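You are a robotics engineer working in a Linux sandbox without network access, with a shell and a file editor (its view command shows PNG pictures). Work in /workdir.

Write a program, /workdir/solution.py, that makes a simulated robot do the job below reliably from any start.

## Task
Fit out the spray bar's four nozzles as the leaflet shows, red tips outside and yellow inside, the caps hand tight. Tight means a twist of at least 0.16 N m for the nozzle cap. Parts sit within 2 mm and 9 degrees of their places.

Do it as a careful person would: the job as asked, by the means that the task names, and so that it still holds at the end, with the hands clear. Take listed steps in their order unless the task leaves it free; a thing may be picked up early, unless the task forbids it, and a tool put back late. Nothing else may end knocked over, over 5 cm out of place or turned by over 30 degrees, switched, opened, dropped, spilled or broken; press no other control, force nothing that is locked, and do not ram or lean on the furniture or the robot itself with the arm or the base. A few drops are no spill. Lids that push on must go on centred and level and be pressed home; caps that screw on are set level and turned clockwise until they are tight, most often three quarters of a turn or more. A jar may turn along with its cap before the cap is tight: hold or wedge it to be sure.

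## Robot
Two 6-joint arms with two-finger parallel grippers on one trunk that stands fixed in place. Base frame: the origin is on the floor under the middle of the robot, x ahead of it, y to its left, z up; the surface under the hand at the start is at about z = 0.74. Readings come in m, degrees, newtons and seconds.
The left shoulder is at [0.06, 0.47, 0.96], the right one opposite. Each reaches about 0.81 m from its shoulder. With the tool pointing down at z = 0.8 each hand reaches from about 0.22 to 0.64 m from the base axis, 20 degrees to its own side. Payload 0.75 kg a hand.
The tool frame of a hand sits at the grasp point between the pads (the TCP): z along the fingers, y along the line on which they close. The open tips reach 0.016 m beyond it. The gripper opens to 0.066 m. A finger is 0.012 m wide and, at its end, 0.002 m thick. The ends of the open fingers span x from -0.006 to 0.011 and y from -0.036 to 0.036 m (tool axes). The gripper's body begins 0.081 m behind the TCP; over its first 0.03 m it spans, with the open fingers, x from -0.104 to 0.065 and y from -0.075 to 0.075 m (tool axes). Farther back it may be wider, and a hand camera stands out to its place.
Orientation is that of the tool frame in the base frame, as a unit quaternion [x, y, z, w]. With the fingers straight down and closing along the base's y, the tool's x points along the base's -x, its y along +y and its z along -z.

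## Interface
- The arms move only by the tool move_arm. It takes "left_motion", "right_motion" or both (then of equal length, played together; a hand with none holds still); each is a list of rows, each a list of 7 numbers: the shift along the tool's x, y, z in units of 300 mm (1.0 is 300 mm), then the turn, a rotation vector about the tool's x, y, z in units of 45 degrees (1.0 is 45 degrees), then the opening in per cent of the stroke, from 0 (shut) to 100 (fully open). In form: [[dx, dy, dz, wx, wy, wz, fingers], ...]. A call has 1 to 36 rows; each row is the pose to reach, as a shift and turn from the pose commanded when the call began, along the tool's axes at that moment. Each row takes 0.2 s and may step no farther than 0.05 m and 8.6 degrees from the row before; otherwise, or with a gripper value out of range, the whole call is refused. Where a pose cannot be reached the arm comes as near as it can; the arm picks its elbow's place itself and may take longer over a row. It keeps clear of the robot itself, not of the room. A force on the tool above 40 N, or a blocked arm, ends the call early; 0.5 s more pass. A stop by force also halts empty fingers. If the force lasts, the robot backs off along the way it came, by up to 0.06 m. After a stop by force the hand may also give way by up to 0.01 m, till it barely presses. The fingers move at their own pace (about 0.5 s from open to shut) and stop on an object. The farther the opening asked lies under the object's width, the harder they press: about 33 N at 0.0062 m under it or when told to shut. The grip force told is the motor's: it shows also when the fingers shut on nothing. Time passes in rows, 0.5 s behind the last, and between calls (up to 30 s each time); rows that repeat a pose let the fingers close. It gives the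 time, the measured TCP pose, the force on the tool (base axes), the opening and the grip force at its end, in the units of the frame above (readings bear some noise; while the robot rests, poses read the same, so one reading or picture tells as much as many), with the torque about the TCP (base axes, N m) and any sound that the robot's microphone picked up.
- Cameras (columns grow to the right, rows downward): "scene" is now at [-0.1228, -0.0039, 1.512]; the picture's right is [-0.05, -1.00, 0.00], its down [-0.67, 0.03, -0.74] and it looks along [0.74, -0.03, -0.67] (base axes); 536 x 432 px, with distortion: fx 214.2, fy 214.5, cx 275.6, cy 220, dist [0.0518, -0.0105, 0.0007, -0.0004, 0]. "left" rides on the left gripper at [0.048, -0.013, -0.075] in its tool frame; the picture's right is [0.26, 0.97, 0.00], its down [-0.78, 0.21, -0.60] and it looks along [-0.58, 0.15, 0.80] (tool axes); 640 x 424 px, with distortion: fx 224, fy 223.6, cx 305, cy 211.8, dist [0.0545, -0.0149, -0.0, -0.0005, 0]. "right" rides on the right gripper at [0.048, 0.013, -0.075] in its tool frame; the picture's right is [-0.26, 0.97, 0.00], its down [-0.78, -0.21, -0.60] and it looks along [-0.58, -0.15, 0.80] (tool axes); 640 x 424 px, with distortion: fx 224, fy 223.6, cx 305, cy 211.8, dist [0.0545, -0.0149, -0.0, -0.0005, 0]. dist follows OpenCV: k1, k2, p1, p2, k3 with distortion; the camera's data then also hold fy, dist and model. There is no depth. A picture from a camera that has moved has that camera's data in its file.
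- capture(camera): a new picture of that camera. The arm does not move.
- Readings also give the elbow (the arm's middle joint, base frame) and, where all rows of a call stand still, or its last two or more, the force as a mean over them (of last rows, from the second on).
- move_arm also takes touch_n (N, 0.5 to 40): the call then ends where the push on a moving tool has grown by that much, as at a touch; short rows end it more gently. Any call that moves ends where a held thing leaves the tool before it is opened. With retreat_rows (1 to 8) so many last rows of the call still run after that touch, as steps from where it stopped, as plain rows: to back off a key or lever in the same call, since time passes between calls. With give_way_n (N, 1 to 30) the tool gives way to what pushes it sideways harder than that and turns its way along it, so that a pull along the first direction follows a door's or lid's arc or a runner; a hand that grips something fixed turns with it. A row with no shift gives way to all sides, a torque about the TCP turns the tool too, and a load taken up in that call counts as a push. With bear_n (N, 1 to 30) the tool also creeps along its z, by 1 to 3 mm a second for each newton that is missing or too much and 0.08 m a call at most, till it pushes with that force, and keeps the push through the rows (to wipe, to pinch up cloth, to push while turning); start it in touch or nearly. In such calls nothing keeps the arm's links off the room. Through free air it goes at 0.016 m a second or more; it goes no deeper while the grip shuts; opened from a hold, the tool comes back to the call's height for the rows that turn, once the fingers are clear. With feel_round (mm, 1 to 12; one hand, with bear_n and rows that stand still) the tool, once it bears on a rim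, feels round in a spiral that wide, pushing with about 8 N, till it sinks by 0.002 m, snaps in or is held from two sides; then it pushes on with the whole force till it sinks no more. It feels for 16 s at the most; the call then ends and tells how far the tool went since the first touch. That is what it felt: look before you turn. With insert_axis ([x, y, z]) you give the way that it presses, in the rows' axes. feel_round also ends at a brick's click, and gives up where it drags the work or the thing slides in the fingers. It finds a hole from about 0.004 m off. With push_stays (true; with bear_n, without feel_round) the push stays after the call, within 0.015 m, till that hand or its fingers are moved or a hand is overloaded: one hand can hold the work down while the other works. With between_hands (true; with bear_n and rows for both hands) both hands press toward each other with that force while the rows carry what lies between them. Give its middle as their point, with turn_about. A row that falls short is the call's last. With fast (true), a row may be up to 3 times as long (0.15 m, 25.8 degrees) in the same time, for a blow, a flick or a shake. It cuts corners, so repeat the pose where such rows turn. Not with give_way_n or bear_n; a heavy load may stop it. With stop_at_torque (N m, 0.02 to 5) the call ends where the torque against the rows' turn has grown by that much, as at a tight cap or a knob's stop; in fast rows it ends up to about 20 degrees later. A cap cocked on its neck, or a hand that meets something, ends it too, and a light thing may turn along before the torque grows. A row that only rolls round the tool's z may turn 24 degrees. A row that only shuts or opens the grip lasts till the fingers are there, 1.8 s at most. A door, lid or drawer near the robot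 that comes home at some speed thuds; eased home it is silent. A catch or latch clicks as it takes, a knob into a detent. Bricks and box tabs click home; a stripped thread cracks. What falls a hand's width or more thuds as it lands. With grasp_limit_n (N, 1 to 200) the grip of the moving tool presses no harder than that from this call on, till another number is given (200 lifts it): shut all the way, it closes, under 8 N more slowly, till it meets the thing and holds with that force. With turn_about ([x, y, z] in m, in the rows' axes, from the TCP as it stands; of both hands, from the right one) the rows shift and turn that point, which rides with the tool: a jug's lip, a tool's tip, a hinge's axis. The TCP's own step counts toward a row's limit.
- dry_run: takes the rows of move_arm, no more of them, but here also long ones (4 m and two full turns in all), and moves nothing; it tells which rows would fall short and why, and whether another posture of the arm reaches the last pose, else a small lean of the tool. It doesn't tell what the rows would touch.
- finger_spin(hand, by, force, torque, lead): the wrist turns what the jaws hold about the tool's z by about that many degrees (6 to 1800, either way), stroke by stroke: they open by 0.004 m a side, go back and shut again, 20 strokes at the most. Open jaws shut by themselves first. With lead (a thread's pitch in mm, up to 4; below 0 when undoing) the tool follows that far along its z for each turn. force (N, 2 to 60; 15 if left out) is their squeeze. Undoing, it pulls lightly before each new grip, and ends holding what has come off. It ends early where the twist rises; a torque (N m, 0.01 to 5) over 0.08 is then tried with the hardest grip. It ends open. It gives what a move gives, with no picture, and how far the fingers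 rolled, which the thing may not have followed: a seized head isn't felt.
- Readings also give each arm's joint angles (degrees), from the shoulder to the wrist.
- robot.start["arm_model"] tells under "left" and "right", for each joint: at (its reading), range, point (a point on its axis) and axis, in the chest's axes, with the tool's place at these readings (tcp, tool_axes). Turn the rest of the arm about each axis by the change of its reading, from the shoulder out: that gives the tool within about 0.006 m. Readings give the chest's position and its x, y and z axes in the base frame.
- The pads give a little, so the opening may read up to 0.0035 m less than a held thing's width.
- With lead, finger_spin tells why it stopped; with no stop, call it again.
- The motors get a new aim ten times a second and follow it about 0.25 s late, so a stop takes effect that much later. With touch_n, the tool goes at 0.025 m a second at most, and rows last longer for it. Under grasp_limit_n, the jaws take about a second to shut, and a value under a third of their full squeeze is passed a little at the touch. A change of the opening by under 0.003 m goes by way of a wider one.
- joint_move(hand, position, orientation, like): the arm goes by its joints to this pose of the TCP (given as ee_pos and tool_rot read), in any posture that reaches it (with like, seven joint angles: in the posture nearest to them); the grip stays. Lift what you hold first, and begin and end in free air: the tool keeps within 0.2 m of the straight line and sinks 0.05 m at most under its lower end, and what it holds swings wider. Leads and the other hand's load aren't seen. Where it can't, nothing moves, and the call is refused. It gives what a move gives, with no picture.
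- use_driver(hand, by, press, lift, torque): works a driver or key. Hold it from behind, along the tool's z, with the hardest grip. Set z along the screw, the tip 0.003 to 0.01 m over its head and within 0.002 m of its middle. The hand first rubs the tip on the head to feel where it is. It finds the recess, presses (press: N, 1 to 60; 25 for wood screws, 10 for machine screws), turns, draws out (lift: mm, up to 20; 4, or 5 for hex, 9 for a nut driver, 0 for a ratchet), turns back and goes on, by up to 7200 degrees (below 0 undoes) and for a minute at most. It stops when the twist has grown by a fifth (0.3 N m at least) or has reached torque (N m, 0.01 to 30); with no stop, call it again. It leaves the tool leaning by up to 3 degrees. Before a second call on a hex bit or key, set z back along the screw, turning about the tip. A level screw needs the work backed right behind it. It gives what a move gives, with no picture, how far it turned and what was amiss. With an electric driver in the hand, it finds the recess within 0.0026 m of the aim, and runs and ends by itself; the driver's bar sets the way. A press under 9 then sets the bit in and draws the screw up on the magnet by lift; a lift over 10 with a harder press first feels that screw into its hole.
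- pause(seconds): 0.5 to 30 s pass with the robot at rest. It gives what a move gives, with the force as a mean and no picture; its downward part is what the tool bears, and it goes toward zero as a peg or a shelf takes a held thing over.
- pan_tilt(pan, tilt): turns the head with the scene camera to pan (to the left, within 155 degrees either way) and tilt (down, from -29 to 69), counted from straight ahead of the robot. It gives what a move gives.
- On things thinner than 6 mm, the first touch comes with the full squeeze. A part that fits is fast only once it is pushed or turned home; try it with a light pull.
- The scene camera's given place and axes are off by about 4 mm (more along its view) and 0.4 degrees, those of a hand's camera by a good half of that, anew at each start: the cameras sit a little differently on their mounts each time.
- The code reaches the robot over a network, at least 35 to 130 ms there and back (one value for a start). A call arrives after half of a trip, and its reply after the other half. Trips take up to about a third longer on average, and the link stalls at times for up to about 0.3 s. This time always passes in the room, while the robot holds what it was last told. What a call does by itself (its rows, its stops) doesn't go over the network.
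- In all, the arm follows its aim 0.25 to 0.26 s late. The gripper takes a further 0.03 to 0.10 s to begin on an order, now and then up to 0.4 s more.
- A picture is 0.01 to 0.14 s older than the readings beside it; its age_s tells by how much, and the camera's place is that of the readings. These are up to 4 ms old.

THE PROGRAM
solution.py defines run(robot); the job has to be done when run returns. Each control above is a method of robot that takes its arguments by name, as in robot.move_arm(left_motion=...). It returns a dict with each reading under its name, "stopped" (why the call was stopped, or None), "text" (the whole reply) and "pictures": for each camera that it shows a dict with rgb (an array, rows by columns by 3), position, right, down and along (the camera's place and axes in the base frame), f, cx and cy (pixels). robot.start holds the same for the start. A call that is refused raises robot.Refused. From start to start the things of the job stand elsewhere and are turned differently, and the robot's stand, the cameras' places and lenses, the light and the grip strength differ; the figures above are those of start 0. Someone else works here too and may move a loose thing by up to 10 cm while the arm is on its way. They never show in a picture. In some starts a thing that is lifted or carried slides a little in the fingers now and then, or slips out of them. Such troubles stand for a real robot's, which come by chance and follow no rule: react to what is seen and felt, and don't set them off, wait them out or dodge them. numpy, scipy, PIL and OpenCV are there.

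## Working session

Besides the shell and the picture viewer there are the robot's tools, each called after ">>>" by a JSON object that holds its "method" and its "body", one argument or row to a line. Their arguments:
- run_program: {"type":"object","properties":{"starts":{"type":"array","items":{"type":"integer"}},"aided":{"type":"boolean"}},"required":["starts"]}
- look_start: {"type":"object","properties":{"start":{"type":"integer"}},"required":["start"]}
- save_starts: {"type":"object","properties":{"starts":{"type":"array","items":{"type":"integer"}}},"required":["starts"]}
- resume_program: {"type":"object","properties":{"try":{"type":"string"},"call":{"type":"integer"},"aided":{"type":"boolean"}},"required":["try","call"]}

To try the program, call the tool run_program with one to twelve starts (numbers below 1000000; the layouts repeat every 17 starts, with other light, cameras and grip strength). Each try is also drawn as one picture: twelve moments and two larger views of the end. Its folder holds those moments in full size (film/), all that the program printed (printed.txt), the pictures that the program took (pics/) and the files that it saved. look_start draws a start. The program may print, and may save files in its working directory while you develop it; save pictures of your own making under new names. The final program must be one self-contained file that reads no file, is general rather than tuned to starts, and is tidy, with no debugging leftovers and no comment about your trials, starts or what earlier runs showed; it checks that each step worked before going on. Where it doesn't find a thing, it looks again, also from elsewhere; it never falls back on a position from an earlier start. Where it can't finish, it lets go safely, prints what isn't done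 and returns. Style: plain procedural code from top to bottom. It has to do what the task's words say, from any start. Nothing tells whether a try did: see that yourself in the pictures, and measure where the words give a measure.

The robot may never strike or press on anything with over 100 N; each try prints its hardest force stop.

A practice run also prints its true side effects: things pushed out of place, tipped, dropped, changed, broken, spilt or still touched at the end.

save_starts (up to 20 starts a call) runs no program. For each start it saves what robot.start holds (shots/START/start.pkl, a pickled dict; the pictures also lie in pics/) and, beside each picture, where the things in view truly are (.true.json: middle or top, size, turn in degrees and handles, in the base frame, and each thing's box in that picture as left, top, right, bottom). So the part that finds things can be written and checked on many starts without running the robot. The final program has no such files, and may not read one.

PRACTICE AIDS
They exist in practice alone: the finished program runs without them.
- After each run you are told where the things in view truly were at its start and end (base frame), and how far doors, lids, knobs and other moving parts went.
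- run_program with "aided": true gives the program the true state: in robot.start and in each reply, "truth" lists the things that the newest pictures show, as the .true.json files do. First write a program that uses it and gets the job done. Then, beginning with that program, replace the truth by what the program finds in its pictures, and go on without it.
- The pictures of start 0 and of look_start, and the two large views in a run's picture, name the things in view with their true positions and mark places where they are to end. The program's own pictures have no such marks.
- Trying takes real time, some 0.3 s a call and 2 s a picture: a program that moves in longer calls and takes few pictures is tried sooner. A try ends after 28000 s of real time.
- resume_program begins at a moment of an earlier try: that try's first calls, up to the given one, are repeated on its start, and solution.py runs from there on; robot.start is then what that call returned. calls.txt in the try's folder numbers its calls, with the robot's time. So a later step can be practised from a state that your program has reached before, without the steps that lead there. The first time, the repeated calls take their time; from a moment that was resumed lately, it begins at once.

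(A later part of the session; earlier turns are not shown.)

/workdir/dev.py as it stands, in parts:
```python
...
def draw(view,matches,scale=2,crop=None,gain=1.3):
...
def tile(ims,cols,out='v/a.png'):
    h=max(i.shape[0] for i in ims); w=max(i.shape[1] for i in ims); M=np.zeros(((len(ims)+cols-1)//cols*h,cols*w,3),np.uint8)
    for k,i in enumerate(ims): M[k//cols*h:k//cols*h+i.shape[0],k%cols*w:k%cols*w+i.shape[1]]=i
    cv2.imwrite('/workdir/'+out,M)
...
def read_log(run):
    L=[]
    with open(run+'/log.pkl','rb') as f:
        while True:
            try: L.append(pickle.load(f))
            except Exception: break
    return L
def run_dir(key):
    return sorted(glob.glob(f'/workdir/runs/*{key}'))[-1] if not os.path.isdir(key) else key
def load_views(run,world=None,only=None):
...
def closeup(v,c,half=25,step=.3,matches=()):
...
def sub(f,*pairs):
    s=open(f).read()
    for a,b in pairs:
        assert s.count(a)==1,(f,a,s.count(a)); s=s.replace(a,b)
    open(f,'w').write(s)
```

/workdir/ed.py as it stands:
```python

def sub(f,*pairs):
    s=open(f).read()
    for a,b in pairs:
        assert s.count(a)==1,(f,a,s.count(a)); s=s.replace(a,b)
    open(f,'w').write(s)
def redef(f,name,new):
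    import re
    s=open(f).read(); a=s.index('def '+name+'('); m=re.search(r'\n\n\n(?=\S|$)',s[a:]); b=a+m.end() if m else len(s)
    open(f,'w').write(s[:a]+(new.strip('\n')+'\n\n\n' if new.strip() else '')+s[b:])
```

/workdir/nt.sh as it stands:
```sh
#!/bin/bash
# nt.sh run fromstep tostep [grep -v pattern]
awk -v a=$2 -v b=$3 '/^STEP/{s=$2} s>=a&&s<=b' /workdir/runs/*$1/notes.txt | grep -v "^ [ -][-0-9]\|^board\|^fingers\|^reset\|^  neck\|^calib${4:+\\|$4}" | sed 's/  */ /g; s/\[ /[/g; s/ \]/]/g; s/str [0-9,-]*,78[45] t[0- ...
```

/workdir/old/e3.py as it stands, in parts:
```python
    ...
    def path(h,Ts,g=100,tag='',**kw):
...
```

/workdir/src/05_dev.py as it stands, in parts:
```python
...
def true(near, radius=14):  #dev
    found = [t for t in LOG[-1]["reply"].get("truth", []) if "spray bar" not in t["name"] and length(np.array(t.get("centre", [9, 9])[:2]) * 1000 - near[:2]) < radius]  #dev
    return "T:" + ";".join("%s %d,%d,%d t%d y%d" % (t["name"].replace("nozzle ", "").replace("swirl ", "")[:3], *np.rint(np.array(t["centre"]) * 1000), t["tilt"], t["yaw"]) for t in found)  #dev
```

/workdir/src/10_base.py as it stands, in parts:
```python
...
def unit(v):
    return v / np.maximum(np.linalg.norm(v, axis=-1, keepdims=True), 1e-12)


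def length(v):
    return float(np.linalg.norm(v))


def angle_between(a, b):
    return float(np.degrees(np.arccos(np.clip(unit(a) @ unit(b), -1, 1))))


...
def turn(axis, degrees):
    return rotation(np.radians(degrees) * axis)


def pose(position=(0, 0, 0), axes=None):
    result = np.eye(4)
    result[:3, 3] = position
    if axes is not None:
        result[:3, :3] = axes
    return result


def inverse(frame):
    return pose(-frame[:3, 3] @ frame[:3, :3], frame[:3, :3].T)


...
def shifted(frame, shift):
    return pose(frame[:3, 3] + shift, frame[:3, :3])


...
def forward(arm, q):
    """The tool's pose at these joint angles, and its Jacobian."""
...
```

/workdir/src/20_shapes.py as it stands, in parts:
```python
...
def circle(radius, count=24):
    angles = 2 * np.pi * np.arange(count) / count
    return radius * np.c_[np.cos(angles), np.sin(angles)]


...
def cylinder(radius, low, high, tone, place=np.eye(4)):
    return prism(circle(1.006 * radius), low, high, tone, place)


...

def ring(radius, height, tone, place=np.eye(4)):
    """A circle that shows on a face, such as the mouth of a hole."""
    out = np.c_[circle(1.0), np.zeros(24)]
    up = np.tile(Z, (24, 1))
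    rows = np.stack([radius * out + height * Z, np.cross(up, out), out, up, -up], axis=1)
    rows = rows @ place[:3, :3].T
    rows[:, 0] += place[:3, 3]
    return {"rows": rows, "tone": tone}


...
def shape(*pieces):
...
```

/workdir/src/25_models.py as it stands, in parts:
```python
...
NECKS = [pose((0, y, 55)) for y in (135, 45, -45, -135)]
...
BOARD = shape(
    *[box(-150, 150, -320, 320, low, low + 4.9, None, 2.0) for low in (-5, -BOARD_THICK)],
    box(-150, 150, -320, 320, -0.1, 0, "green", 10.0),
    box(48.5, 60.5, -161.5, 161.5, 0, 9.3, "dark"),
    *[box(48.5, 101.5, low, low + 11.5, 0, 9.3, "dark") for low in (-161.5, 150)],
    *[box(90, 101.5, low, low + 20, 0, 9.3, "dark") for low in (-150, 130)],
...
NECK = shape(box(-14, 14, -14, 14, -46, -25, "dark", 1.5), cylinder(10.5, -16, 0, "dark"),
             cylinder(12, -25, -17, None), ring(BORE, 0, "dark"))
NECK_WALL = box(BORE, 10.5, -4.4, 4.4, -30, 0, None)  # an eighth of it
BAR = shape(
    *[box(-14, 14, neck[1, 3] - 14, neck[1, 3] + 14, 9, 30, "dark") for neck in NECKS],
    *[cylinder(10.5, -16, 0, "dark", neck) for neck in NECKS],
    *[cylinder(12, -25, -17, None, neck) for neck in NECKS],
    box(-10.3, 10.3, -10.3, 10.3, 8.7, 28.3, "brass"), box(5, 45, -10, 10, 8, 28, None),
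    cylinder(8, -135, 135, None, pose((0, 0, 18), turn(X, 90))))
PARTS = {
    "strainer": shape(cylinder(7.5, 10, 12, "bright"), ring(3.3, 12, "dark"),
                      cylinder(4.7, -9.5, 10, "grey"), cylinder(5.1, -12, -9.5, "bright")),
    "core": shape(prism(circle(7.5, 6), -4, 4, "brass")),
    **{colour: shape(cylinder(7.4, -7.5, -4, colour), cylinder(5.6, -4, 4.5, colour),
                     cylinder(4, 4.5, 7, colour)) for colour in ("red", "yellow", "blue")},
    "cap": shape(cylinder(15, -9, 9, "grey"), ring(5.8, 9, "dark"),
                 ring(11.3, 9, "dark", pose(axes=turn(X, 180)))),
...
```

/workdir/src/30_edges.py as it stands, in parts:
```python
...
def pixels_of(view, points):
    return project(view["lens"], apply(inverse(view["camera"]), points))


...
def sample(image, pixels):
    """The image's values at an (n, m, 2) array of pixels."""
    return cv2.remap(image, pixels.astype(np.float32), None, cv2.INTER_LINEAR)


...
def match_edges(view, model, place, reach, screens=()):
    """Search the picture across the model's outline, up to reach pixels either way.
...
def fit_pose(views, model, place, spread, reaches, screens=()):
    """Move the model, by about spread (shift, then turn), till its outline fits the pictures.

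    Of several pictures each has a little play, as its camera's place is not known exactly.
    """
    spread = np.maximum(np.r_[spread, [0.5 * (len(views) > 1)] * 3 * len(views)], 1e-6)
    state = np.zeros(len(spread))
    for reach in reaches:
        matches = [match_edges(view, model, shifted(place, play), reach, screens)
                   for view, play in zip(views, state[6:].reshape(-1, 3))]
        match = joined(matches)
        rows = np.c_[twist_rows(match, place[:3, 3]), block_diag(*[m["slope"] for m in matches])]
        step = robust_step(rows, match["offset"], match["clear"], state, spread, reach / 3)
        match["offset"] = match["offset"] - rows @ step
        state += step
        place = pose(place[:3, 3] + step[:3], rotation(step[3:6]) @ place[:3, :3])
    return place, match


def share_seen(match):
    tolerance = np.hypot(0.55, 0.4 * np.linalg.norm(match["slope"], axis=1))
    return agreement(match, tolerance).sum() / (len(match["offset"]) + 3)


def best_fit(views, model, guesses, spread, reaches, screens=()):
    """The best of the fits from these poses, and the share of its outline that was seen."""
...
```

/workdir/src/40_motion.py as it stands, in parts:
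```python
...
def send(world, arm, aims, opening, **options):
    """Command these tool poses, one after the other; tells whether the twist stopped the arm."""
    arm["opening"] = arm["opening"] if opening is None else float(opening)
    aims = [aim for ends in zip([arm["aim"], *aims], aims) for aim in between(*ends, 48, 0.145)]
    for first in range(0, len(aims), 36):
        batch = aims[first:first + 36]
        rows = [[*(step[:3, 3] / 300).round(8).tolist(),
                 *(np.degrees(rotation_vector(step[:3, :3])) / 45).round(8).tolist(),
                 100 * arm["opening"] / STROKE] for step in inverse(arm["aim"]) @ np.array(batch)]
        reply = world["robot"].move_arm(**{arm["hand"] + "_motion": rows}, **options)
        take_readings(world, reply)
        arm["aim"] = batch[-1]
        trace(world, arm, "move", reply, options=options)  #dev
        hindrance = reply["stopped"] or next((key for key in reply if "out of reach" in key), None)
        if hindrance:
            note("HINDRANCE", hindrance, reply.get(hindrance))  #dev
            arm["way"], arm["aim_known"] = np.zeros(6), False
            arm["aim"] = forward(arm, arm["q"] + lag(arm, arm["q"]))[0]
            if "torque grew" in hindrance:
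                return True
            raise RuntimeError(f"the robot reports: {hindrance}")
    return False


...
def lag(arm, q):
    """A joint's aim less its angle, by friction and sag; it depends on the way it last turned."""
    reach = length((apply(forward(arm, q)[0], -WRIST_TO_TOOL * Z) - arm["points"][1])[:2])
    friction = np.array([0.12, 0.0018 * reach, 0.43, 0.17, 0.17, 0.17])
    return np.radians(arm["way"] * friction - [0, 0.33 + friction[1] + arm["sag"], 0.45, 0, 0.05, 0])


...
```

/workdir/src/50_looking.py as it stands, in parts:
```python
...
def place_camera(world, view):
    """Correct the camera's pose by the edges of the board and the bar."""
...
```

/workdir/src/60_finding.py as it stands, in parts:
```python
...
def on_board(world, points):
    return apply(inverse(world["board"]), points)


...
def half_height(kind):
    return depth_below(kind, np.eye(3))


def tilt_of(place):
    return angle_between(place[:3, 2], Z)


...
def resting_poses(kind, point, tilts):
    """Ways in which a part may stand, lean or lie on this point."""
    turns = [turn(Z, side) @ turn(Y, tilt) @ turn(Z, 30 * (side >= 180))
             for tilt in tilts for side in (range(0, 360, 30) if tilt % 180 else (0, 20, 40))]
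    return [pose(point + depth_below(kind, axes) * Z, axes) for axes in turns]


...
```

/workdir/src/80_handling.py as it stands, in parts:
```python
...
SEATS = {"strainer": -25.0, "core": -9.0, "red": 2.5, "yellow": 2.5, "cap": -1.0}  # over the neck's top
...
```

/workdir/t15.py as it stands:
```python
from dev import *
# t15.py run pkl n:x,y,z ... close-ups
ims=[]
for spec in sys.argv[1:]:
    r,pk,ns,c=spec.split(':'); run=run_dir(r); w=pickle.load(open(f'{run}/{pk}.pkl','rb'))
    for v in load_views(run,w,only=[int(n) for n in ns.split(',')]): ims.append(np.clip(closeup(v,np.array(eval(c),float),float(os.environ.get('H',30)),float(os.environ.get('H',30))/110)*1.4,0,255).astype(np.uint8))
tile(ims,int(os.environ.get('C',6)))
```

```bash
cd /workdir && grep -m2 HINDR runs/*028_start34/notes.txt; grep "^reset\|^STEP" runs/*028_start34/notes.txt | tail -22; ./nt.sh 028_start41 12 15 "refit\|stroke\|   top\|  in hand\|^parts" | cut -c1-120 | head -60
```

```text
HINDRANCE stopped in row 4 (left hand): the torque grew by the amount asked; the commanded pose is now the measured one None
HINDRANCE stopped in row 4 (left hand): the torque grew by the amount asked; the commanded pose is now the measured one None
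reset right [-0.    0.43  1.3 ]
STEP 1 strainer 1 call 94 time 188.3
STEP 2 strainer 2 call 121 time 223.3
STEP 3 strainer 3 call 146 time 254.0
STEP 4 core 0 call 175 time 298.4
STEP 5 core 1 call 226 time 402.7
STEP 6 core 2 call 250 time 439.4
STEP 7 core 3 call 277 time 490.8
STEP 8 red 0 call 305 time 532.7
STEP 9 yellow 1 call 589 time 1009.6
STEP 10 yellow 2 call 640 time 1115.1
STEP 11 red 3 call 670 time 1150.1
STEP 12 cap 0 call 698 time 1201.5
reset left [-0.44 -0.09  0.69]
STEP 13 cap 1 call 781 time 1398.9
reset left [ 0.58 -0.44  1.28]
reset left [0.1 0.  0.4]
STEP 14 cap 2 call 869 time 1615.1
reset left [0.2 0.2 0.7]
reset left [ 0.3  -0.1   1.19]
STEP 15 cap 3 call 963 time 1849.2
reset left [ 0.38 -0.3   1.2 ]
STEP 12 cap 0 call 397 time 683.5
 direct 12.0
 pick left cap [330 32 0] err [-0.5 -0.8 -0.9] 1 T:cap 435,-59,763 t0
 closed 30.2 [-0.5 0.0 -0.8]
 down cap 0 [0.5 -0.8 -9.5] left 0.4 129 T:red 581,145,811 t1;cap 581,145,808 t1
 open 130 T:red 581,145,811 t0;cap 580,145,808 t0
 on neck 131 cap 0.6 [-0.1 -0.7 0.3] other 0.6 [0.0 -0.9 0.1] 1.6 T:red 581,145,811 t0;cap 580,145,808 t0
HINDRANCE stopped in row 5 (left hand): the torque grew by the amount asked
 on neck 134 cap 0.6 [-0.6 -0.1 -4.3] other 0.6 [-0.6 -0.2 -4.1] 1.5 T:red 579,145,811 t0;cap 580,145,803 t0
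HINDRANCE stopped in row 4 (left hand): the torque grew by the amount asked
STEP 13 cap 1 call 485 time 898.5
 direct -inf
 indirect 11.88
 pick right cap [345 30 0] err [0.2 -0.3 -0.7] 3 T:cap 579,-209,763 t0
 closed 30.2 [-0.3 -0.5 -0.6]
 set down [401.5 -4.0 763.] tilt 1.1 gap -0.2 [-0.0 0.6 -0.9]
 direct 12.0
 pick left cap [345 32 0] err [0.3 -0.8 -0.0] 3 T:cap 412,-5,763 t0
 closed 29.9 [-0.0 -0.2 -0.1]
 down cap 0 [1.2 0.0 -8.1] left 1.8 144 T:yel 581,55,811 t0;cap 581,55,809 t4
 down cap 1.0 [1.2 -0.2 -9.7] left 0.3 145 T:yel 581,55,811 t0;cap 580,55,808 t0
 open 146 T:yel 581,55,811 t0;cap 580,55,808 t0
 on neck 147 cap 0.6 [-0.1 -0.5 0.2] other 0.6 [0.1 -0.5 0.2] 2.4 T:yel 581,55,811 t0;cap 580,55,808 t0
HINDRANCE stopped in row 3 (left hand): the torque grew by the amount asked
 on neck 150 cap 0.7 [-0.2 0.1 -4.4] other 0.7 [0.0 -0.0 -4.9] 2.3 T:yel 580,56,811 t0;cap 580,56,803 t0
HINDRANCE stopped in row 3 (left hand): the torque grew by the amount asked
STEP 14 cap 2 call 605 time 1167.7
 direct 12.0
 pick right cap [330 32 0] err [0.5 0.7 -0.6] 1 T:cap 418,-286,763 t0
 closed 30.4 [1.4 0.1 0.3]
 down cap 0 [2.9 -3.3 -2.0] left 7.9 157 T:yel 580,-34,811 t0
 down cap 1.0 [2.6 -0.8 -8.0] left 1.9 158 T:yel 580,-34,811 t0;cap 582,-32,812 t21
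 open 159 T:yel 580,-34,811 t0;cap 582,-32,812 t23
 on neck 160 cap 0.3 [0.4 -0.2 -4.0] other 0.7 [2.0 1.2 4.9] 22.9 T:yel 580,-34,811 t0;cap 582,-32,812 t23
 indirect -0.77
 pick right cap [17. 33. -3.] err [-0.6 0.2 0.5] 1 T:yel 580,-34,811 t0;cap 582,-32,812 t23
 closed 29.9 [0.7 -0.3 -0.0]
 set down [404.3 -108.9 763.] tilt 12.7 gap 0.0 [-2.1 0.4 -1.4]
 on neck 165 cap 0.3 [-1.3 -1.1 -2.9] other 0.3 [-1.3 0.9 1.4] 30.2 T:yel 580,-34,811 t0
 direct 12.0
 pick right cap [345 32 0] err [-0.7 0.9 -0.7] 2 T:cap 413,-111,763 t0
 closed 30.2 [-0.0 0.3 -0.3]
 down cap 0 [2.9 -3.3 -1.6] left 8.3 171 T:yel 580,-34,811 t0
 down cap 1.0 [2.4 -2.1 -6.5] left 3.4 172 T:yel 580,-35,811 t0;cap 583,-33,812 t23
 down cap 1.8 [2.2 -1.2 -7.6] left 2.3 173 T:yel 579,-35,812 t1;cap 582,-33,812 t25
 open 174 T:yel 579,-35,811 t0;cap 583,-33,812 t24
 on neck 175 cap 0.3 [0.9 -0.3 -4.2] other 0.7 [2.9 1.0 4.4] 23.9 T:yel 579,-35,811 t0;cap 583,-33,812 t24
 indirect 0.41
 pick right cap [13. 40. 0.] err [0.1 0.1 0.0] 3 T:yel 579,-35,811 t0;cap 583,-33,812 t24
 closed 29.6 [2.0 -0.6 2.7]
 set down [403.5 -108.1 763.] tilt 21.3 gap 0.0 [-1.7 0.3 -0.4]
 on neck 180 cap 0.3 [-0.2 -0.3 -5.9] other 0.3 [-1.7 -0.1 2.5] 27.0 T:yel 579,-35,811 t0
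TROUBLE the fingers missed a cap
 0.1 -0. 0. -12.3 -0. 0.2] 0.7 0.63
call 786
 on neck 211 cap 0.2 [-0.6 -0.2 -5.4] other 0.3 [-1.8 0.3 2.4] 30.9 T:yel 580,-34,811 t0
 direct 12.0
 pick right cap [345 32 0] err [-0.4 0.4 -0.4] 4 T:cap 414,-112,763 t0
 closed 30.4 [0.5 0.1 0.1]
 down cap 0 [3.2 -3.5 -1.7] left 8.2 217 T:yel 580,-34,811 t0
```

```bash
cd /workdir && cat > t16.py <<'E'
from dev import *
L=read_log(run_dir('028_start41'))
for i,e in enumerate(L):
    if e['reply'].get('stopped'):
        print(e['call'],[np.array(L[j]['reply']['right_ee_pos'])*1000 for j in (i-1,i,i+2)])
E
python3 t16.py; H=14 C=6 python3 t15.py 028_start34:s9:108,109,121,122:531,245,811 028_start34:s10:187,188,192,193:530,155,811 028_start34:s11:201,202:530,65,811 028_start34:s12:209,210:530,-26,811
```

```text
467 [array([ 341. , -484.5,  979.5]), array([ 341. , -484.5,  979.5]), array([ 341. , -484.5,  979.5])]
483 [array([ 341. , -484.6,  979.5]), array([ 341. , -484.6,  979.5]), array([ 341. , -484.6,  979.5])]
587 [array([ 341.4, -484.1,  979.4]), array([ 341.4, -484.1,  979.4]), array([ 341.4, -484.1,  979.4])]
603 [array([ 341.4, -484.1,  979.4]), array([ 341.4, -484.1,  979.4]), array([ 341.4, -484.1,  979.4])]
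```

View /workdir/v/a.png

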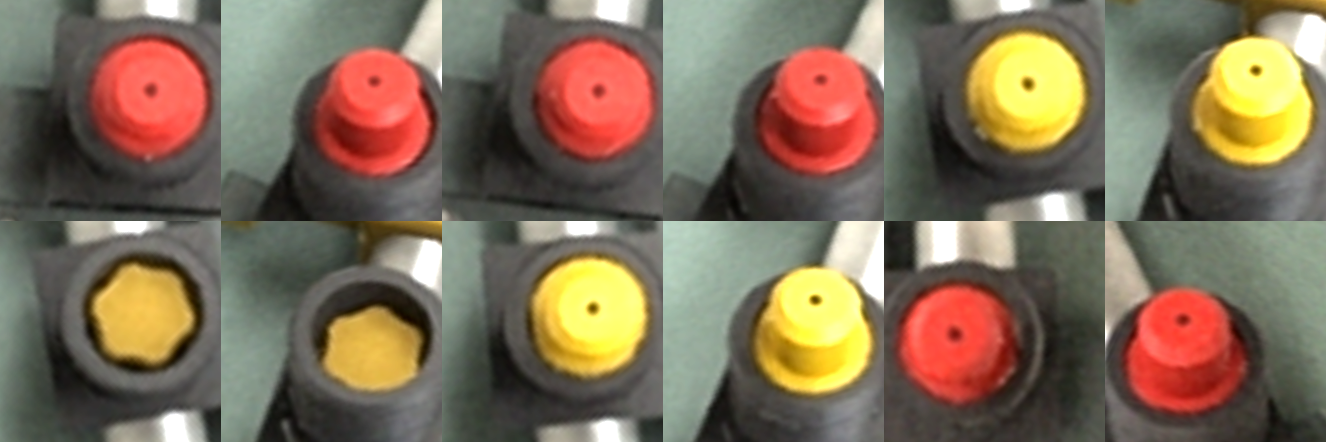

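```bash
cd /workdir && cat > t17.py <<'E'
from dev import *
import re
# collect all "on neck" checks with truth
out=[]
for run in sorted(glob.glob('runs/*02[89]_start*'))+sorted(glob.glob('runs/*03?_start*')):
    step=None; items=[]
    for l in open(run+'/notes.txt'):
        if l.startswith('STEP'): step=int(l.split()[1]); pk=f's{max(step,1)}'
        if l.startswith('call'): pk=f't{step}'
        m=re.match(r'\s+on neck (\d+) (\w+)',l)
        if m: items.append((step,pk,int(m[1]),m[2],l.split('T:')[1].strip()))
    for step,pk,n,kind,T in items:
        if not os.path.exists(f'{run}/{pk}.pkl'): continue
        w=pickle.load(open(f'{run}/{pk}.pkl','rb'))
        V=load_views(run,w,only=[n,n+1])
        neck=fit_pose(V,BAR,w['bar'],[0.3,0.3,0,0,0,0.001],(3,2))[0]@NECKS[step%4]
        for v in V: del v['rgb']
        out.append(dict(run=run[-11:],step=step,n=n,kind=kind,T=T,views=V,neck=neck))
pickle.dump(out,open('/tmp/necks.pkl','wb')); print(len(out))
E
time python3 t17.py; cat > t18.py <<'E'
from dev import *
D=pickle.load(open('/tmp/necks.pkl','rb')); ims=[]
for d in [d for d in D if d['kind'] in('red','yellow') and d['kind'][:3] in d['T']][::7][:4]:
    neck=d['neck']; walls=[(NECK_WALL,neck@pose(axes=turn(Z,s))) for s in range(0,360,45)]
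    for v in d['views']:
        ims.append(closeup(v,neck[:3,3]+2*Z,14,14/160,[match_edges(v,PARTS[d['kind']],shifted(neck,2.5*Z),2,walls),match_edges(v,NECK,neck,2)]))
tile(ims,4)
E
python3 t18.py; grep -h -A12 '"red' shots/0/pics/000_scene.true.json | tr -d ' \n' | cut -c1-300
```

```text
139
{"time_s":0.0,"things":[{"name":"nozzlestrainer","centre":[0.416,0.444,0.752],"size":[0.015,0.015,0.024],"yaw":-18.0,"tilt":0,"foot_top_z":[0.74,0.764]},{"name":"swirlcore","centre":[0.458,0.193,0.758],"size":[0.015,0.015,0.008],"yaw":150.0,"tilt":0,"foot_top_z":[0.754,0.762]},{"name":"redspraytip",
real	0m34.071s
user	0m32.569s
sys	0m1.342s
```

View /workdir/v/a.png

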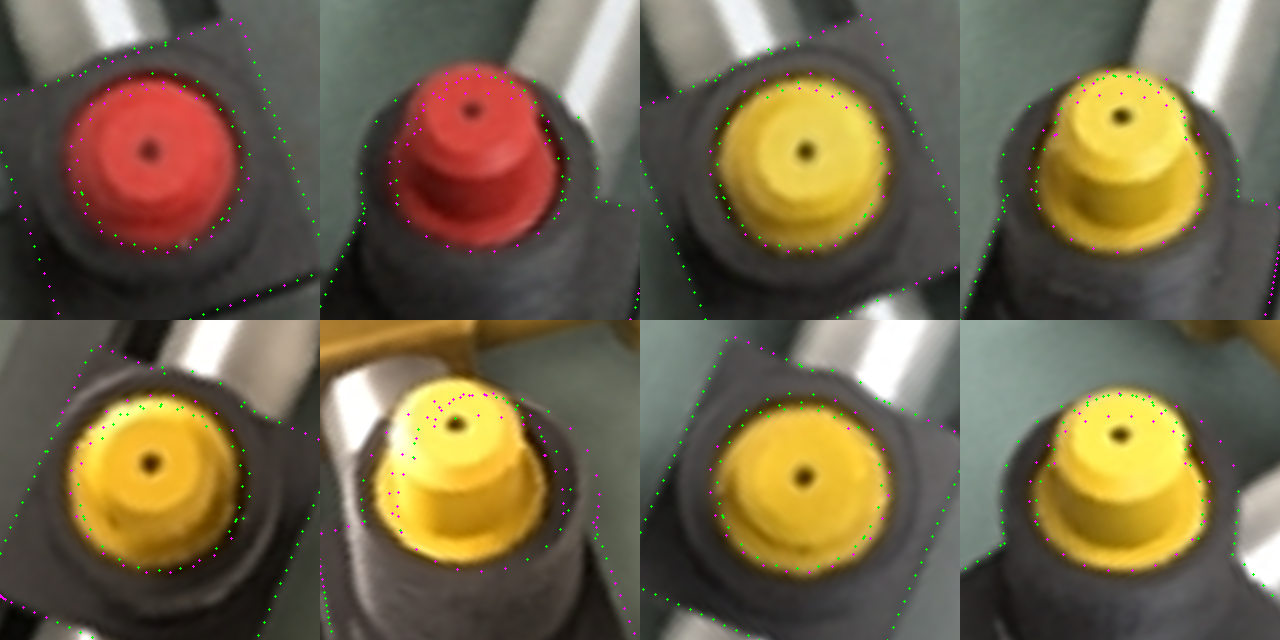

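```bash
cd /workdir && python3 -c "
import json
print([t for t in json.load(open('shots/0/pics/000_scene.true.json'))['things'] if 'red' in t['name']][0])"
cat > t19.py <<'E'
from dev import *
from multiprocessing import Pool
D=[d for d in pickle.load(open('/tmp/necks.pkl','rb')) if d['kind'] in('red','yellow') and d['kind'][:3] in d['T']]
R=[]
for d in D:
    neck=d['neck']; row=[]; rays=[]
    for v in d['views']:
        p,m=fit_pose([v],NECK,neck,[1.5,1.5,0,0,0,0],(5,3,2)); sh=(neck-p)[:3,3]
        cam=shifted(v['camera'],sh); v2={**v,'camera':cam}
        g=np.stack([*np.mgrid[-3:3.01:.1,-3:3.01:.1],np.full((61,61),9.)],-1)+neck[:3,3]
        im=cv2.GaussianBlur(sample(v['smooth'][...,0].astype(np.float32),pixels_of(v2,g)),(0,0),4)
        k=np.unravel_index(im.argmin(),im.shape); rays.append((cam[:3,3],unit(g[k]-cam[:3,3]))); row+=[length(sh),share_seen(m)]
    A=sum(np.eye(3)-np.outer(r,r) for _,r in rays); b=sum((np.eye(3)-np.outer(r,r))@e for e,r in rays)
    R.append(np.r_[np.linalg.solve(A,b)-neck[:3,3],row])
R=np.array(R); print(len(R)); print(np.percentile(R,[0,10,50,90,100],axis=0))
E
python3 t19.py
```

```text
{'name': 'red spray tip', 'centre': [0.397, -0.113, 0.761], 'size': [0.015, 0.015, 0.015], 'yaw': -97.0, 'tilt': 0, 'foot_top_z': [0.754, 0.769]}
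25
[[-1.97 -3.12  8.33  0.05  0.34  0.22  0.29]
 [-0.34 -1.4   9.95  0.12  0.4   0.64  0.38]
 [ 0.81  0.33 12.41  0.71  0.47  1.2   0.46]
 [ 1.71  2.62 15.56  1.09  0.52  2.21  0.49]
 [ 1.89  2.82 16.25  1.6   0.55  2.98  0.59]]
```

```bash
cd /workdir && cat > t19.py <<'E'
from dev import *
D=[d for d in pickle.load(open('/tmp/necks.pkl','rb')) if d['kind'] in('red','yellow') and d['kind'][:3] in d['T']]
for mode in range(3):
  R=[]
  for d in D:
    neck=d['neck']; row=[]; rays=[]; bar=neck@inverse(NECKS[d['step']%4])
    for v in d['views']:
        p=neck
        if mode==1: p=fit_pose([v],BAR,bar,[1.5,1.5,0,0,0,0.003],(4,3,2))[0]@NECKS[d['step']%4]
        if mode==2: p=fit_pose([v],BAR,bar,[1.5,1.5,1,0.004,0.004,0.003],(4,3,2))[0]@NECKS[d['step']%4]
        cam=neck@inverse(p)@v['camera']; v2={**v,'camera':cam}
        g=np.stack([*np.mgrid[-3:3.01:.1,-3:3.01:.1],np.full((61,61),10.)],-1)+neck[:3,3]
        im=cv2.GaussianBlur(sample(v['smooth'][...,0].astype(np.float32),pixels_of(v2,g)),(0,0),4)
        k=np.unravel_index(im.argmin(),im.shape); rays.append((cam[:3,3],unit(g[k]-cam[:3,3]))); row+=[length((p-neck)[:3,3]),*(g[k]-neck[:3,3])[:2]]
    A=sum(np.eye(3)-np.outer(r,r) for _,r in rays); b=sum((np.eye(3)-np.outer(r,r))@e for e,r in rays)
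    R.append(np.r_[np.linalg.solve(A,b)-neck[:3,3],row,[angle_between(r,-Z) for _,r in rays],[length(e-neck[:3,3]) for e,_ in rays]])
  R=np.array(R); print(mode); print(np.percentile(R,[0,10,50,90,100],axis=0))
E
python3 t19.py
```

```text
0
[[ -1.31  -1.94   9.14   0.    -0.8   -0.7    0.    -1.7   -0.6    5.17  29.79 138.71 159.66]
 [ -0.41  -0.65   9.45   0.    -0.56  -0.52   0.    -0.4   -0.46   5.97  30.4  141.15 160.46]
 [  0.26  -0.01   9.93   0.     0.1   -0.1    0.     0.3    0.     6.63  31.74 144.3  165.74]
 [  0.72   0.82  12.33   0.     0.76   0.56   0.     1.38   1.2    7.9   32.61 147.09 167.8 ]
 [  0.94   1.27  18.82   0.     0.9    1.2    0.     3.     3.     8.76  33.25 147.66 169.64]]
1
[[ -0.32  -2.66   8.1    0.    -0.6   -3.     0.12  -0.5   -1.3    4.5   29.77 138.71 159.58]
 [ -0.17  -0.9    8.67   0.09  -0.42  -0.86   0.18  -0.16  -0.96   5.67  30.4  141.11 160.31]
 [  0.41   0.21  10.48   0.45   0.1    0.1    0.58   0.6   -0.1    6.59  31.73 144.23 165.58]
 [  1.07   1.64  13.85   1.08   2.16   1.56   1.4    1.6    0.6    7.7   32.57 147.04 167.43]
 [  3.11   2.48  14.15   1.58   3.     3.     2.67   1.9    1.2    8.76  32.73 147.65 169.32]]
2
[[ -0.46  -1.42   7.86   0.13  -0.6   -1.5    0.1   -0.4   -1.2    4.32  29.8  138.62 159.42]
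 [ -0.21  -0.63   8.95   0.2   -0.5   -0.52   0.2   -0.16  -0.82   5.64  30.42 140.52 160.32]
 [  0.35   0.27  10.44   0.67   0.     0.2    1.03   0.7   -0.1    6.68  31.73 144.   165.21]
 [  0.81   1.56  12.93   1.54   0.76   1.56   1.69   1.2    0.5    7.91  32.62 147.23 166.94]
 [  3.1    2.36  13.38   2.23   3.     3.     2.45   2.     1.2    8.85  32.75 148.19 169.  ]]
```

```bash
cd /workdir && cat > t18.py <<'E'
from dev import *
D=pickle.load(open('/tmp/necks.pkl','rb')); ims=[]
for d in [d for d in D if d['kind'] in('red','yellow') and d['kind'][:3] in d['T']][::7][1:4]:
    neck=d['neck']; bar=neck@inverse(NECKS[d['step']%4]); print(d['run'],d['n'],d['T'],neck[:3,3])
    for v in d['views']:
        ims.append(closeup(v,neck[:3,3]-22*Z,44,44/230,[match_edges(v,BAR,bar,2)]))
tile(ims[::2]+ims[1::2],3)
E
python3 t18.py
```

```text
028_start34 201 str 531,65,784 t0 y-116;yel 530,65,811 t0 y-81 [525.34  63.06 809.  ]
028_start40 134 cor 530,-85,800 t0 y28;yel 529,-85,811 t0 y117 [531.77 -84.8  809.  ]
028_start42 124 str 530,5,784 t0 y21;yel 530,6,811 t0 y-27 [529.81   5.4  809.  ]
```

View /workdir/v/a.png

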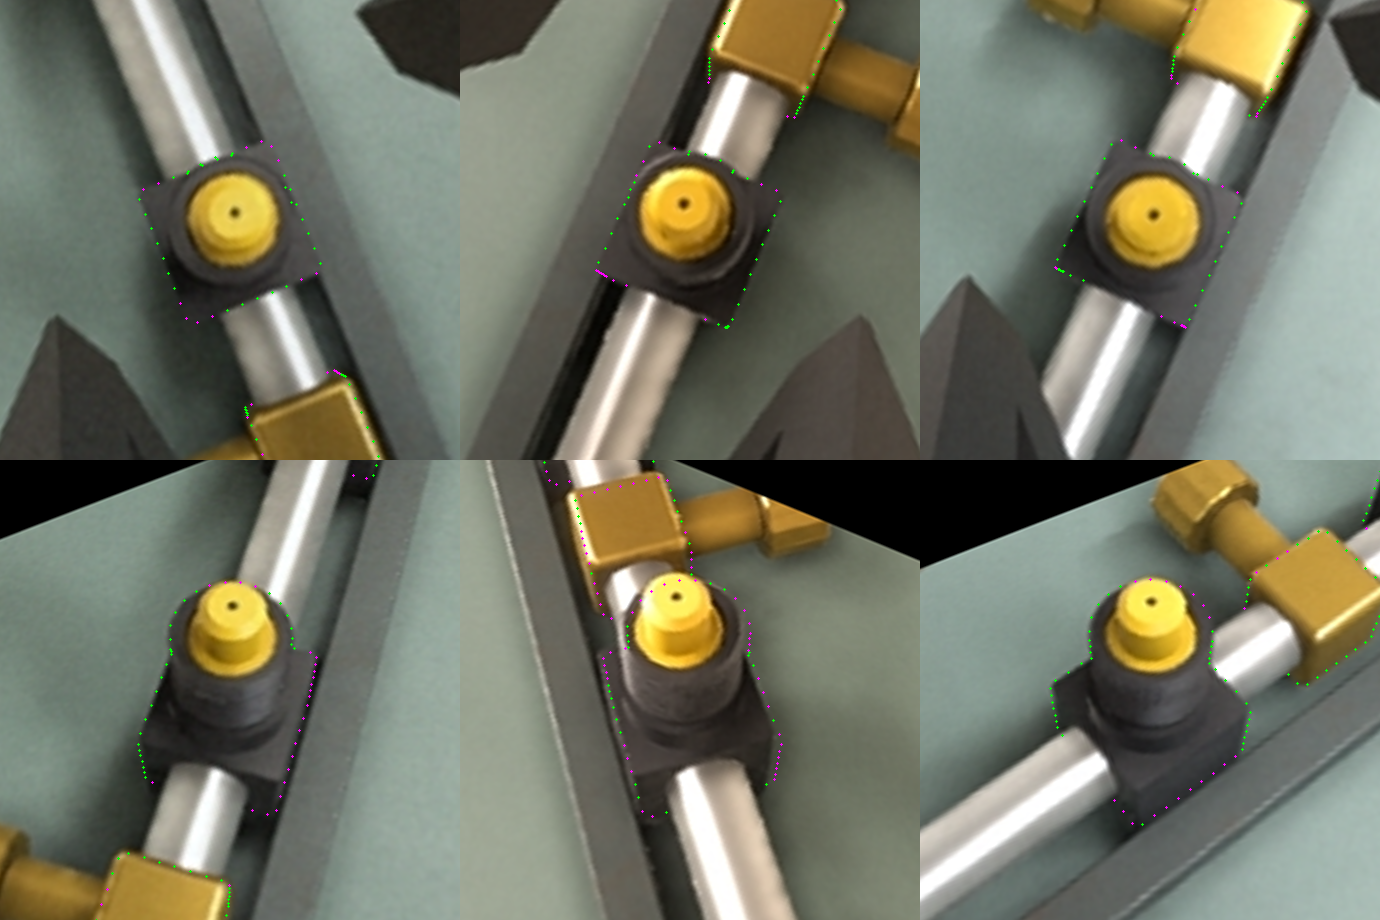

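```bash
cd /workdir && cat > t20.py <<'E'
from dev import *
run=run_dir('028_start40'); w=pickle.load(open(run+'/s9.pkl','rb')); ims=[]
print(on_board(w,w['bar'][:3,3]))
for v in load_views(run,w,only=[128,129,130,131,132,133,134,135]):
    print(v['n'],v['fit'])
    if v['n']>=134:
        ims.append(draw(v,[match_edges(v,BOARD,w['board'],2),match_edges(v,BAR,w['bar'],2)],2))
        place_camera(w,v); print('  again',v['fit']); place_camera(w,v); print('  again',v['fit'])
tile(ims[1:],1)
E
python3 t20.py; grep -A14 "^STEP 10" runs/*028_start40/notes.txt | grep "neck\|STEP"
```

```text
[75.28 -0.45 -0.  ]
128 (array([ 0.12, -0.02, -0.41,  0.1 , -0.01, -0.03]), np.float64(108.21903636005251))
129 (array([ 0.3 , -0.33,  0.29, -0.  , -0.03, -0.05]), np.float64(221.54018534002665))
130 (array([ 0.18, -0.68,  0.67, -0.07, -0.08, -0.03]), np.float64(222.2380997503045))
131 (array([ 0.14,  0.26, -0.43, -0.01, -0.11,  0.02]), np.float64(182.14779523664492))
132 (array([-0.18, -0.95,  0.95, -0.02, -0.11,  0.03]), np.float64(169.09009008179285))
133 (array([ 0.5 ,  0.16, -0.28,  0.01, -0.06,  0.01]), np.float64(170.01696284728854))
134 (array([ 0.55, -0.28,  0.19, -0.05,  0.03, -0.13]), np.float64(294.7496052454992))
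  again (array([ 0.15, -0.14,  0.15, -0.03,  0.04, -0.04]), np.float64(293.21171651386237))
  again (array([ 0.08, -0.04,  0.06, -0.01,  0.02, -0.01]), np.float64(292.4587935816099))
135 (array([-0.38,  0.47, -0.07,  0.01, -0.02,  0.04]), np.float64(188.90918295362962))
  again (array([-0.13,  0.19,  0.2 , -0.02, -0.05,  0.01]), np.float64(191.77041586980903))
  again (array([-0.13,  0.06,  0.11, -0.  , -0.04,  0.01]), np.float64(192.08409127119683))
STEP 10 yellow 2 call 399 time 774.4
  neck 129 [ 0.41 -0.26  0.22 -0.01 -0.01 -0.06] bar [75.34 -0.58] local [-0.01 -0.03] 0.7
  neck 130 [ 0.24 -0.71  0.62 -0.07 -0.07 -0.03] bar [75.3  -0.54] local [ 0.   -0.01] 0.68
```

View /workdir/v/a.png

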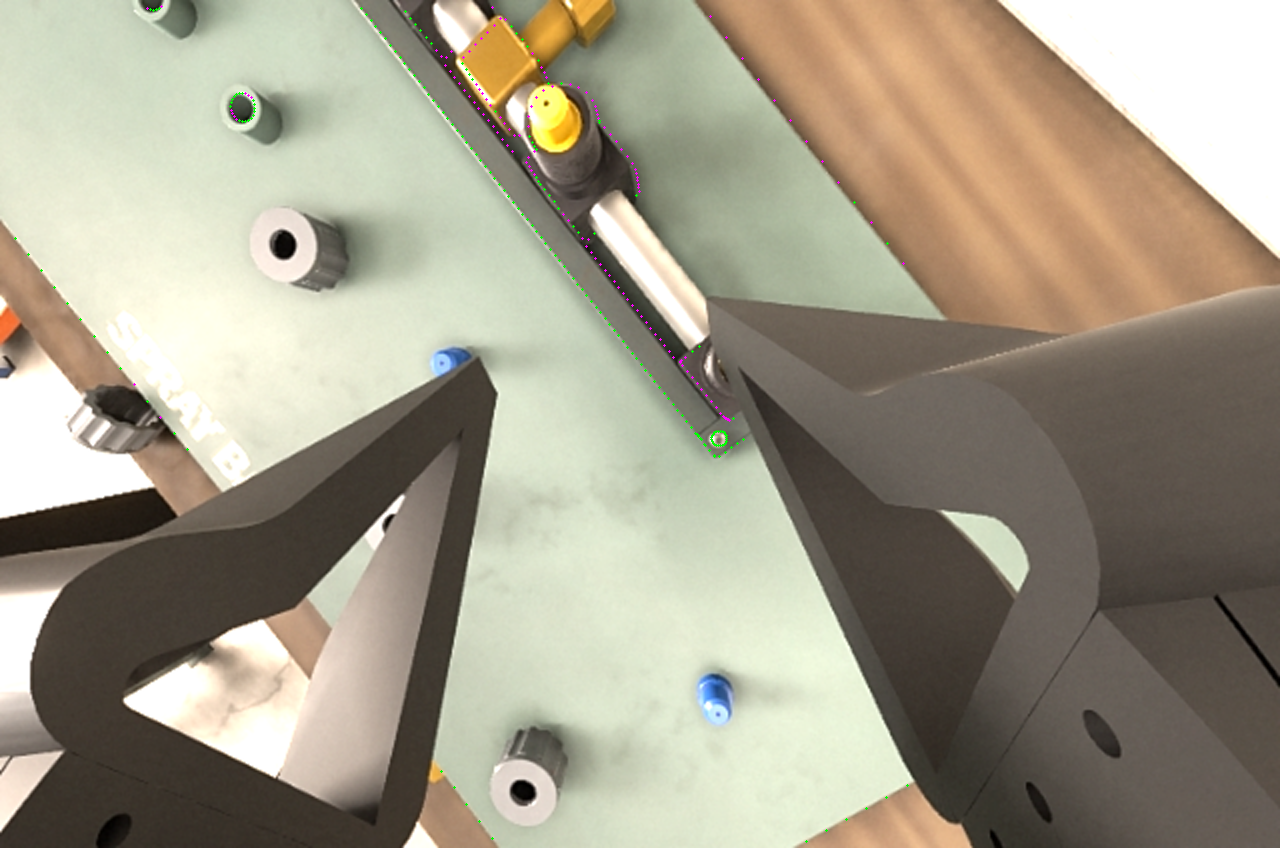

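```bash
cd /workdir && cat > p1.py <<'E'
from ed import *
sub('src/30_edges.py',('''    spread = np.maximum(np.r_[spread, [0.5 * (len(views) > 1)] * 3 * len(views)], 1e-6)
''','''    plays = np.repeat([view.get("play", 0.5 * (len(views) > 1)) for view in views], 3)
    spread = np.maximum(np.r_[spread, plays], 1e-6)
'''),('''        matches = [match_edges(view, model, shifted(place, play), reach, screens)
                   for view, play in zip(views, state[6:].reshape(-1, 3))]
''','''        matches = [match_edges({**view, "camera": shifted(view["camera"], -play)}, model, place,
                               reach, screens) for view, play in zip(views, state[6:].reshape(-1, 3))]
'''))
sub('src/20_shapes.py',('''def ring(radius, height, tone, place=np.eye(4)):''','''def ring(radius, height, tone, place=np.eye(4), count=24):'''),
('''    out = np.c_[circle(1.0), np.zeros(24)]
    up = np.tile(Z, (24, 1))''','''    out = np.c_[circle(1.0, count), np.zeros(count)]
    up = np.tile(Z, (count, 1))'''))
sub('src/40_motion.py',('''            arm["way"], arm["aim_known"] = np.zeros(6), False
            arm["aim"] = forward(arm, arm["q"] + lag(arm, arm["q"]))[0]
''','''            for each in world["arms"].values():
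                each["way"], each["aim_known"] = np.zeros(6), False
                each["aim"] = forward(each, each["q"] + lag(each, each["q"]))[0]
'''))
E
python3 p1.py; cat > t21.py <<'E'
from dev import *
from multiprocessing import Pool
D=[d for d in pickle.load(open('/tmp/necks.pkl','rb')) if d['kind'] in('red','yellow') and d['kind'][:3] in d['T']]
def ev(p):
    R=[]
    M={c:shape(cylinder(p[0],-7.5,p[1],c),cylinder(p[2],p[1],p[3],c),cylinder(p[4],p[3],7.5,c),ring(p[5],7.5,'dark',count=8)) for c in('red','yellow')}
    for d in D:
        neck=d['neck']; walls=[(NECK_WALL,neck@pose(axes=turn(Z,s))) for s in range(0,360,45)]
        V=[{**v,'play':1.5} for v in d['views']]
        pl,m=fit_pose(V,M[d['kind']],shifted(neck,2.5*Z),[1,1,1,.2,.2,0],(6,4,3,2,2),walls)
        pl0,m0=fit_pose(V,M[d['kind']],shifted(neck,2.5*Z),[.3,.3,.1,0,0,0],(6,4,3,2,2),walls)
        R.append([share_seen(m0),share_seen(m),tilt_of(pl)])
    return np.r_[np.mean(R,0),np.max(R,0)[2],np.min(R,0)[0]]
p=np.array([7.4,-4,5.6,4.5,4,.8]); print(ev(p),os.cpu_count())
with Pool(4) as P:
  for it in range(3):
    for k,s in enumerate([.15,.5,.2,.5,.25,.15]):
        C=[p+s*j*np.eye(6)[k] for j in(-1,0,1,2)]; E=P.map(ev,C); b=np.argmax([e[0] for e in E]); p=C[b]
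    print(p,E[b])
E
time python3 t21.py
```

```text
[0.72 0.76 2.22 3.84 0.6 ] 2
[ 7.7  -3.    6.    4.5   4.25  0.65] [0.83 0.84 1.54 3.85 0.53]
[ 7.7 -2.   6.2  4.5  4.5  0.8] [0.84 0.85 1.16 2.74 0.51]
[ 7.55 -2.    6.2   4.5   4.5   0.8 ] [0.85 0.84 1.01 2.85 0.59]
real	0m39.744s
user	1m14.722s
sys	0m0.434s
```

```bash
cd /workdir && cat > p1.py <<'E'
from ed import *
sub('src/25_models.py',('''    **{colour: shape(cylinder(7.4, -7.5, -4, colour), cylinder(5.6, -4, 4.5, colour),
                     cylinder(4, 4.5, 7, colour)) for colour in ("red", "yellow", "blue")},
''','''    **{colour: shape(cylinder(7.5, -7.5, -3.5, colour), cylinder(5.7, -3.5, 4.7, colour),
                     cylinder(4.2, 4.7, 7.5, colour), ring(0.75, 7.5, "dark", count=8))
       for colour in ("red", "yellow", "blue")},
'''))
E
python3 p1.py; cat > t22.py <<'E'
from dev import *
from multiprocessing import Pool
import re,collections
D=pickle.load(open('/tmp/necks.pkl','rb')); play=float(sys.argv[1])
def ev(d):
    neck,kind=d['neck'],d['kind']; views=[{**v,'play':play} for v in d['views']]
    walls = [(NECK_WALL, neck @ pose(axes=turn(Z, side))) for side in range(0, 360, 45)]
    seat = neck[:3, 3] + (SEATS[kind] - half_height(kind)) * Z
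    others = resting_poses(kind, seat + (SEATS[kind] < 0) * -SEATS[kind] * Z, (0, 30))
    place, score = best_fit(views, PARTS[kind], resting_poses(kind, seat - 2.5 * (kind == "cap") * Z, [0]),
                            [0.5, 0.5, 1.5, 0, 0, 0.2], (5, 4, 3, 2), walls)
    other = best_fit(views, PARTS[kind], others, [2, 2, 3, 0.2, 0.2, 0.2], (6, 4, 3, 2), walls)
    m=re.search(kind[:3]+r' [-\d]+,[-\d]+,(\d+) t(\d+)',d['T'])
    return (kind,m and (int(m[1])//2*2,int(m[2])%180>6 and int(m[2])%180<174)),[score,place[2,3]-neck[2,3]-SEATS[kind],other[1]-score,other[0][2,3]-neck[2,3]-SEATS[kind],tilt_of(other[0])]
G=collections.defaultdict(list)
for k,r in Pool(2).map(ev,D): G[str(k)].append(r)
for k in sorted(G): print(k,len(G[k]),np.min(G[k],0),np.max(G[k],0))
E
time python3 t22.py 1.2
```

```text
('cap', (802, False)) 15 [ 0.62 -4.76 -0.03 -4.95  0.11] [ 0.83 -3.19  0.04 -2.93  5.34]
('cap', (808, False)) 13 [ 0.65 -0.52 -0.01 -0.69  0.47] [0.86 1.43 0.03 1.4  4.01]
('cap', (810, True)) 2 [ 0.31 -3.38  0.4   4.32 13.45] [ 0.37 -0.24  0.44  4.73 19.92]
('cap', (812, True)) 8 [ 0.31 -5.07  0.36  4.55 21.72] [ 0.37 -1.4   0.45  6.1  28.68]
('cap', None) 11 [ 0.27 -4.82 -0.04 -2.73 10.35] [ 0.38 -0.61  0.06  5.24 48.31]
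('core', (800, False)) 19 [ 0.65 -0.3  -0.16  5.65  1.43] [ 0.78  1.88  0.01 12.33 33.28]
('core', (808, True)) 2 [ 0.43  2.5   0.21  7.71 25.3 ] [ 0.61  4.56  0.24  9.57 33.38]
('core', (810, False)) 3 [ 0.1  -0.25  0.06 10.06 25.64] [ 0.4   1.31  0.31 10.49 39.22]
('core', None) 5 [ 0.32 -3.03 -0.15  8.81 30.82] [ 0.4   1.36  0.14 15.77 39.77]
('red', (802, False)) 1 [ 0.6  -2.35  0.05 -3.48  3.9 ] [ 0.6  -2.35  0.05 -3.48  3.9 ]
('red', (810, False)) 14 [ 0.72  0.32 -0.01  1.12  1.51] [0.8  2.31 0.07 3.41 3.86]
('red', None) 6 [ 0.19 -0.46  0.03 -0.51 16.25] [ 0.23  1.22  0.06  1.5  19.55]
('strainer', (784, False)) 27 [ 0.69 -1.43 -0.44 19.73 10.75] [ 0.76  0.18 -0.28 30.9  35.94]
('yellow', (810, False)) 10 [ 0.71  0.69 -0.09  1.4   0.6 ] [ 0.86  1.78  0.06  4.31 12.89]
('yellow', None) 3 [ 0.07 -1.58  0.06  0.33 24.44] [ 0.3   0.57  0.09  3.48 35.11]
real	0m16.388s
user	0m29.414s
sys	0m1.107s
```

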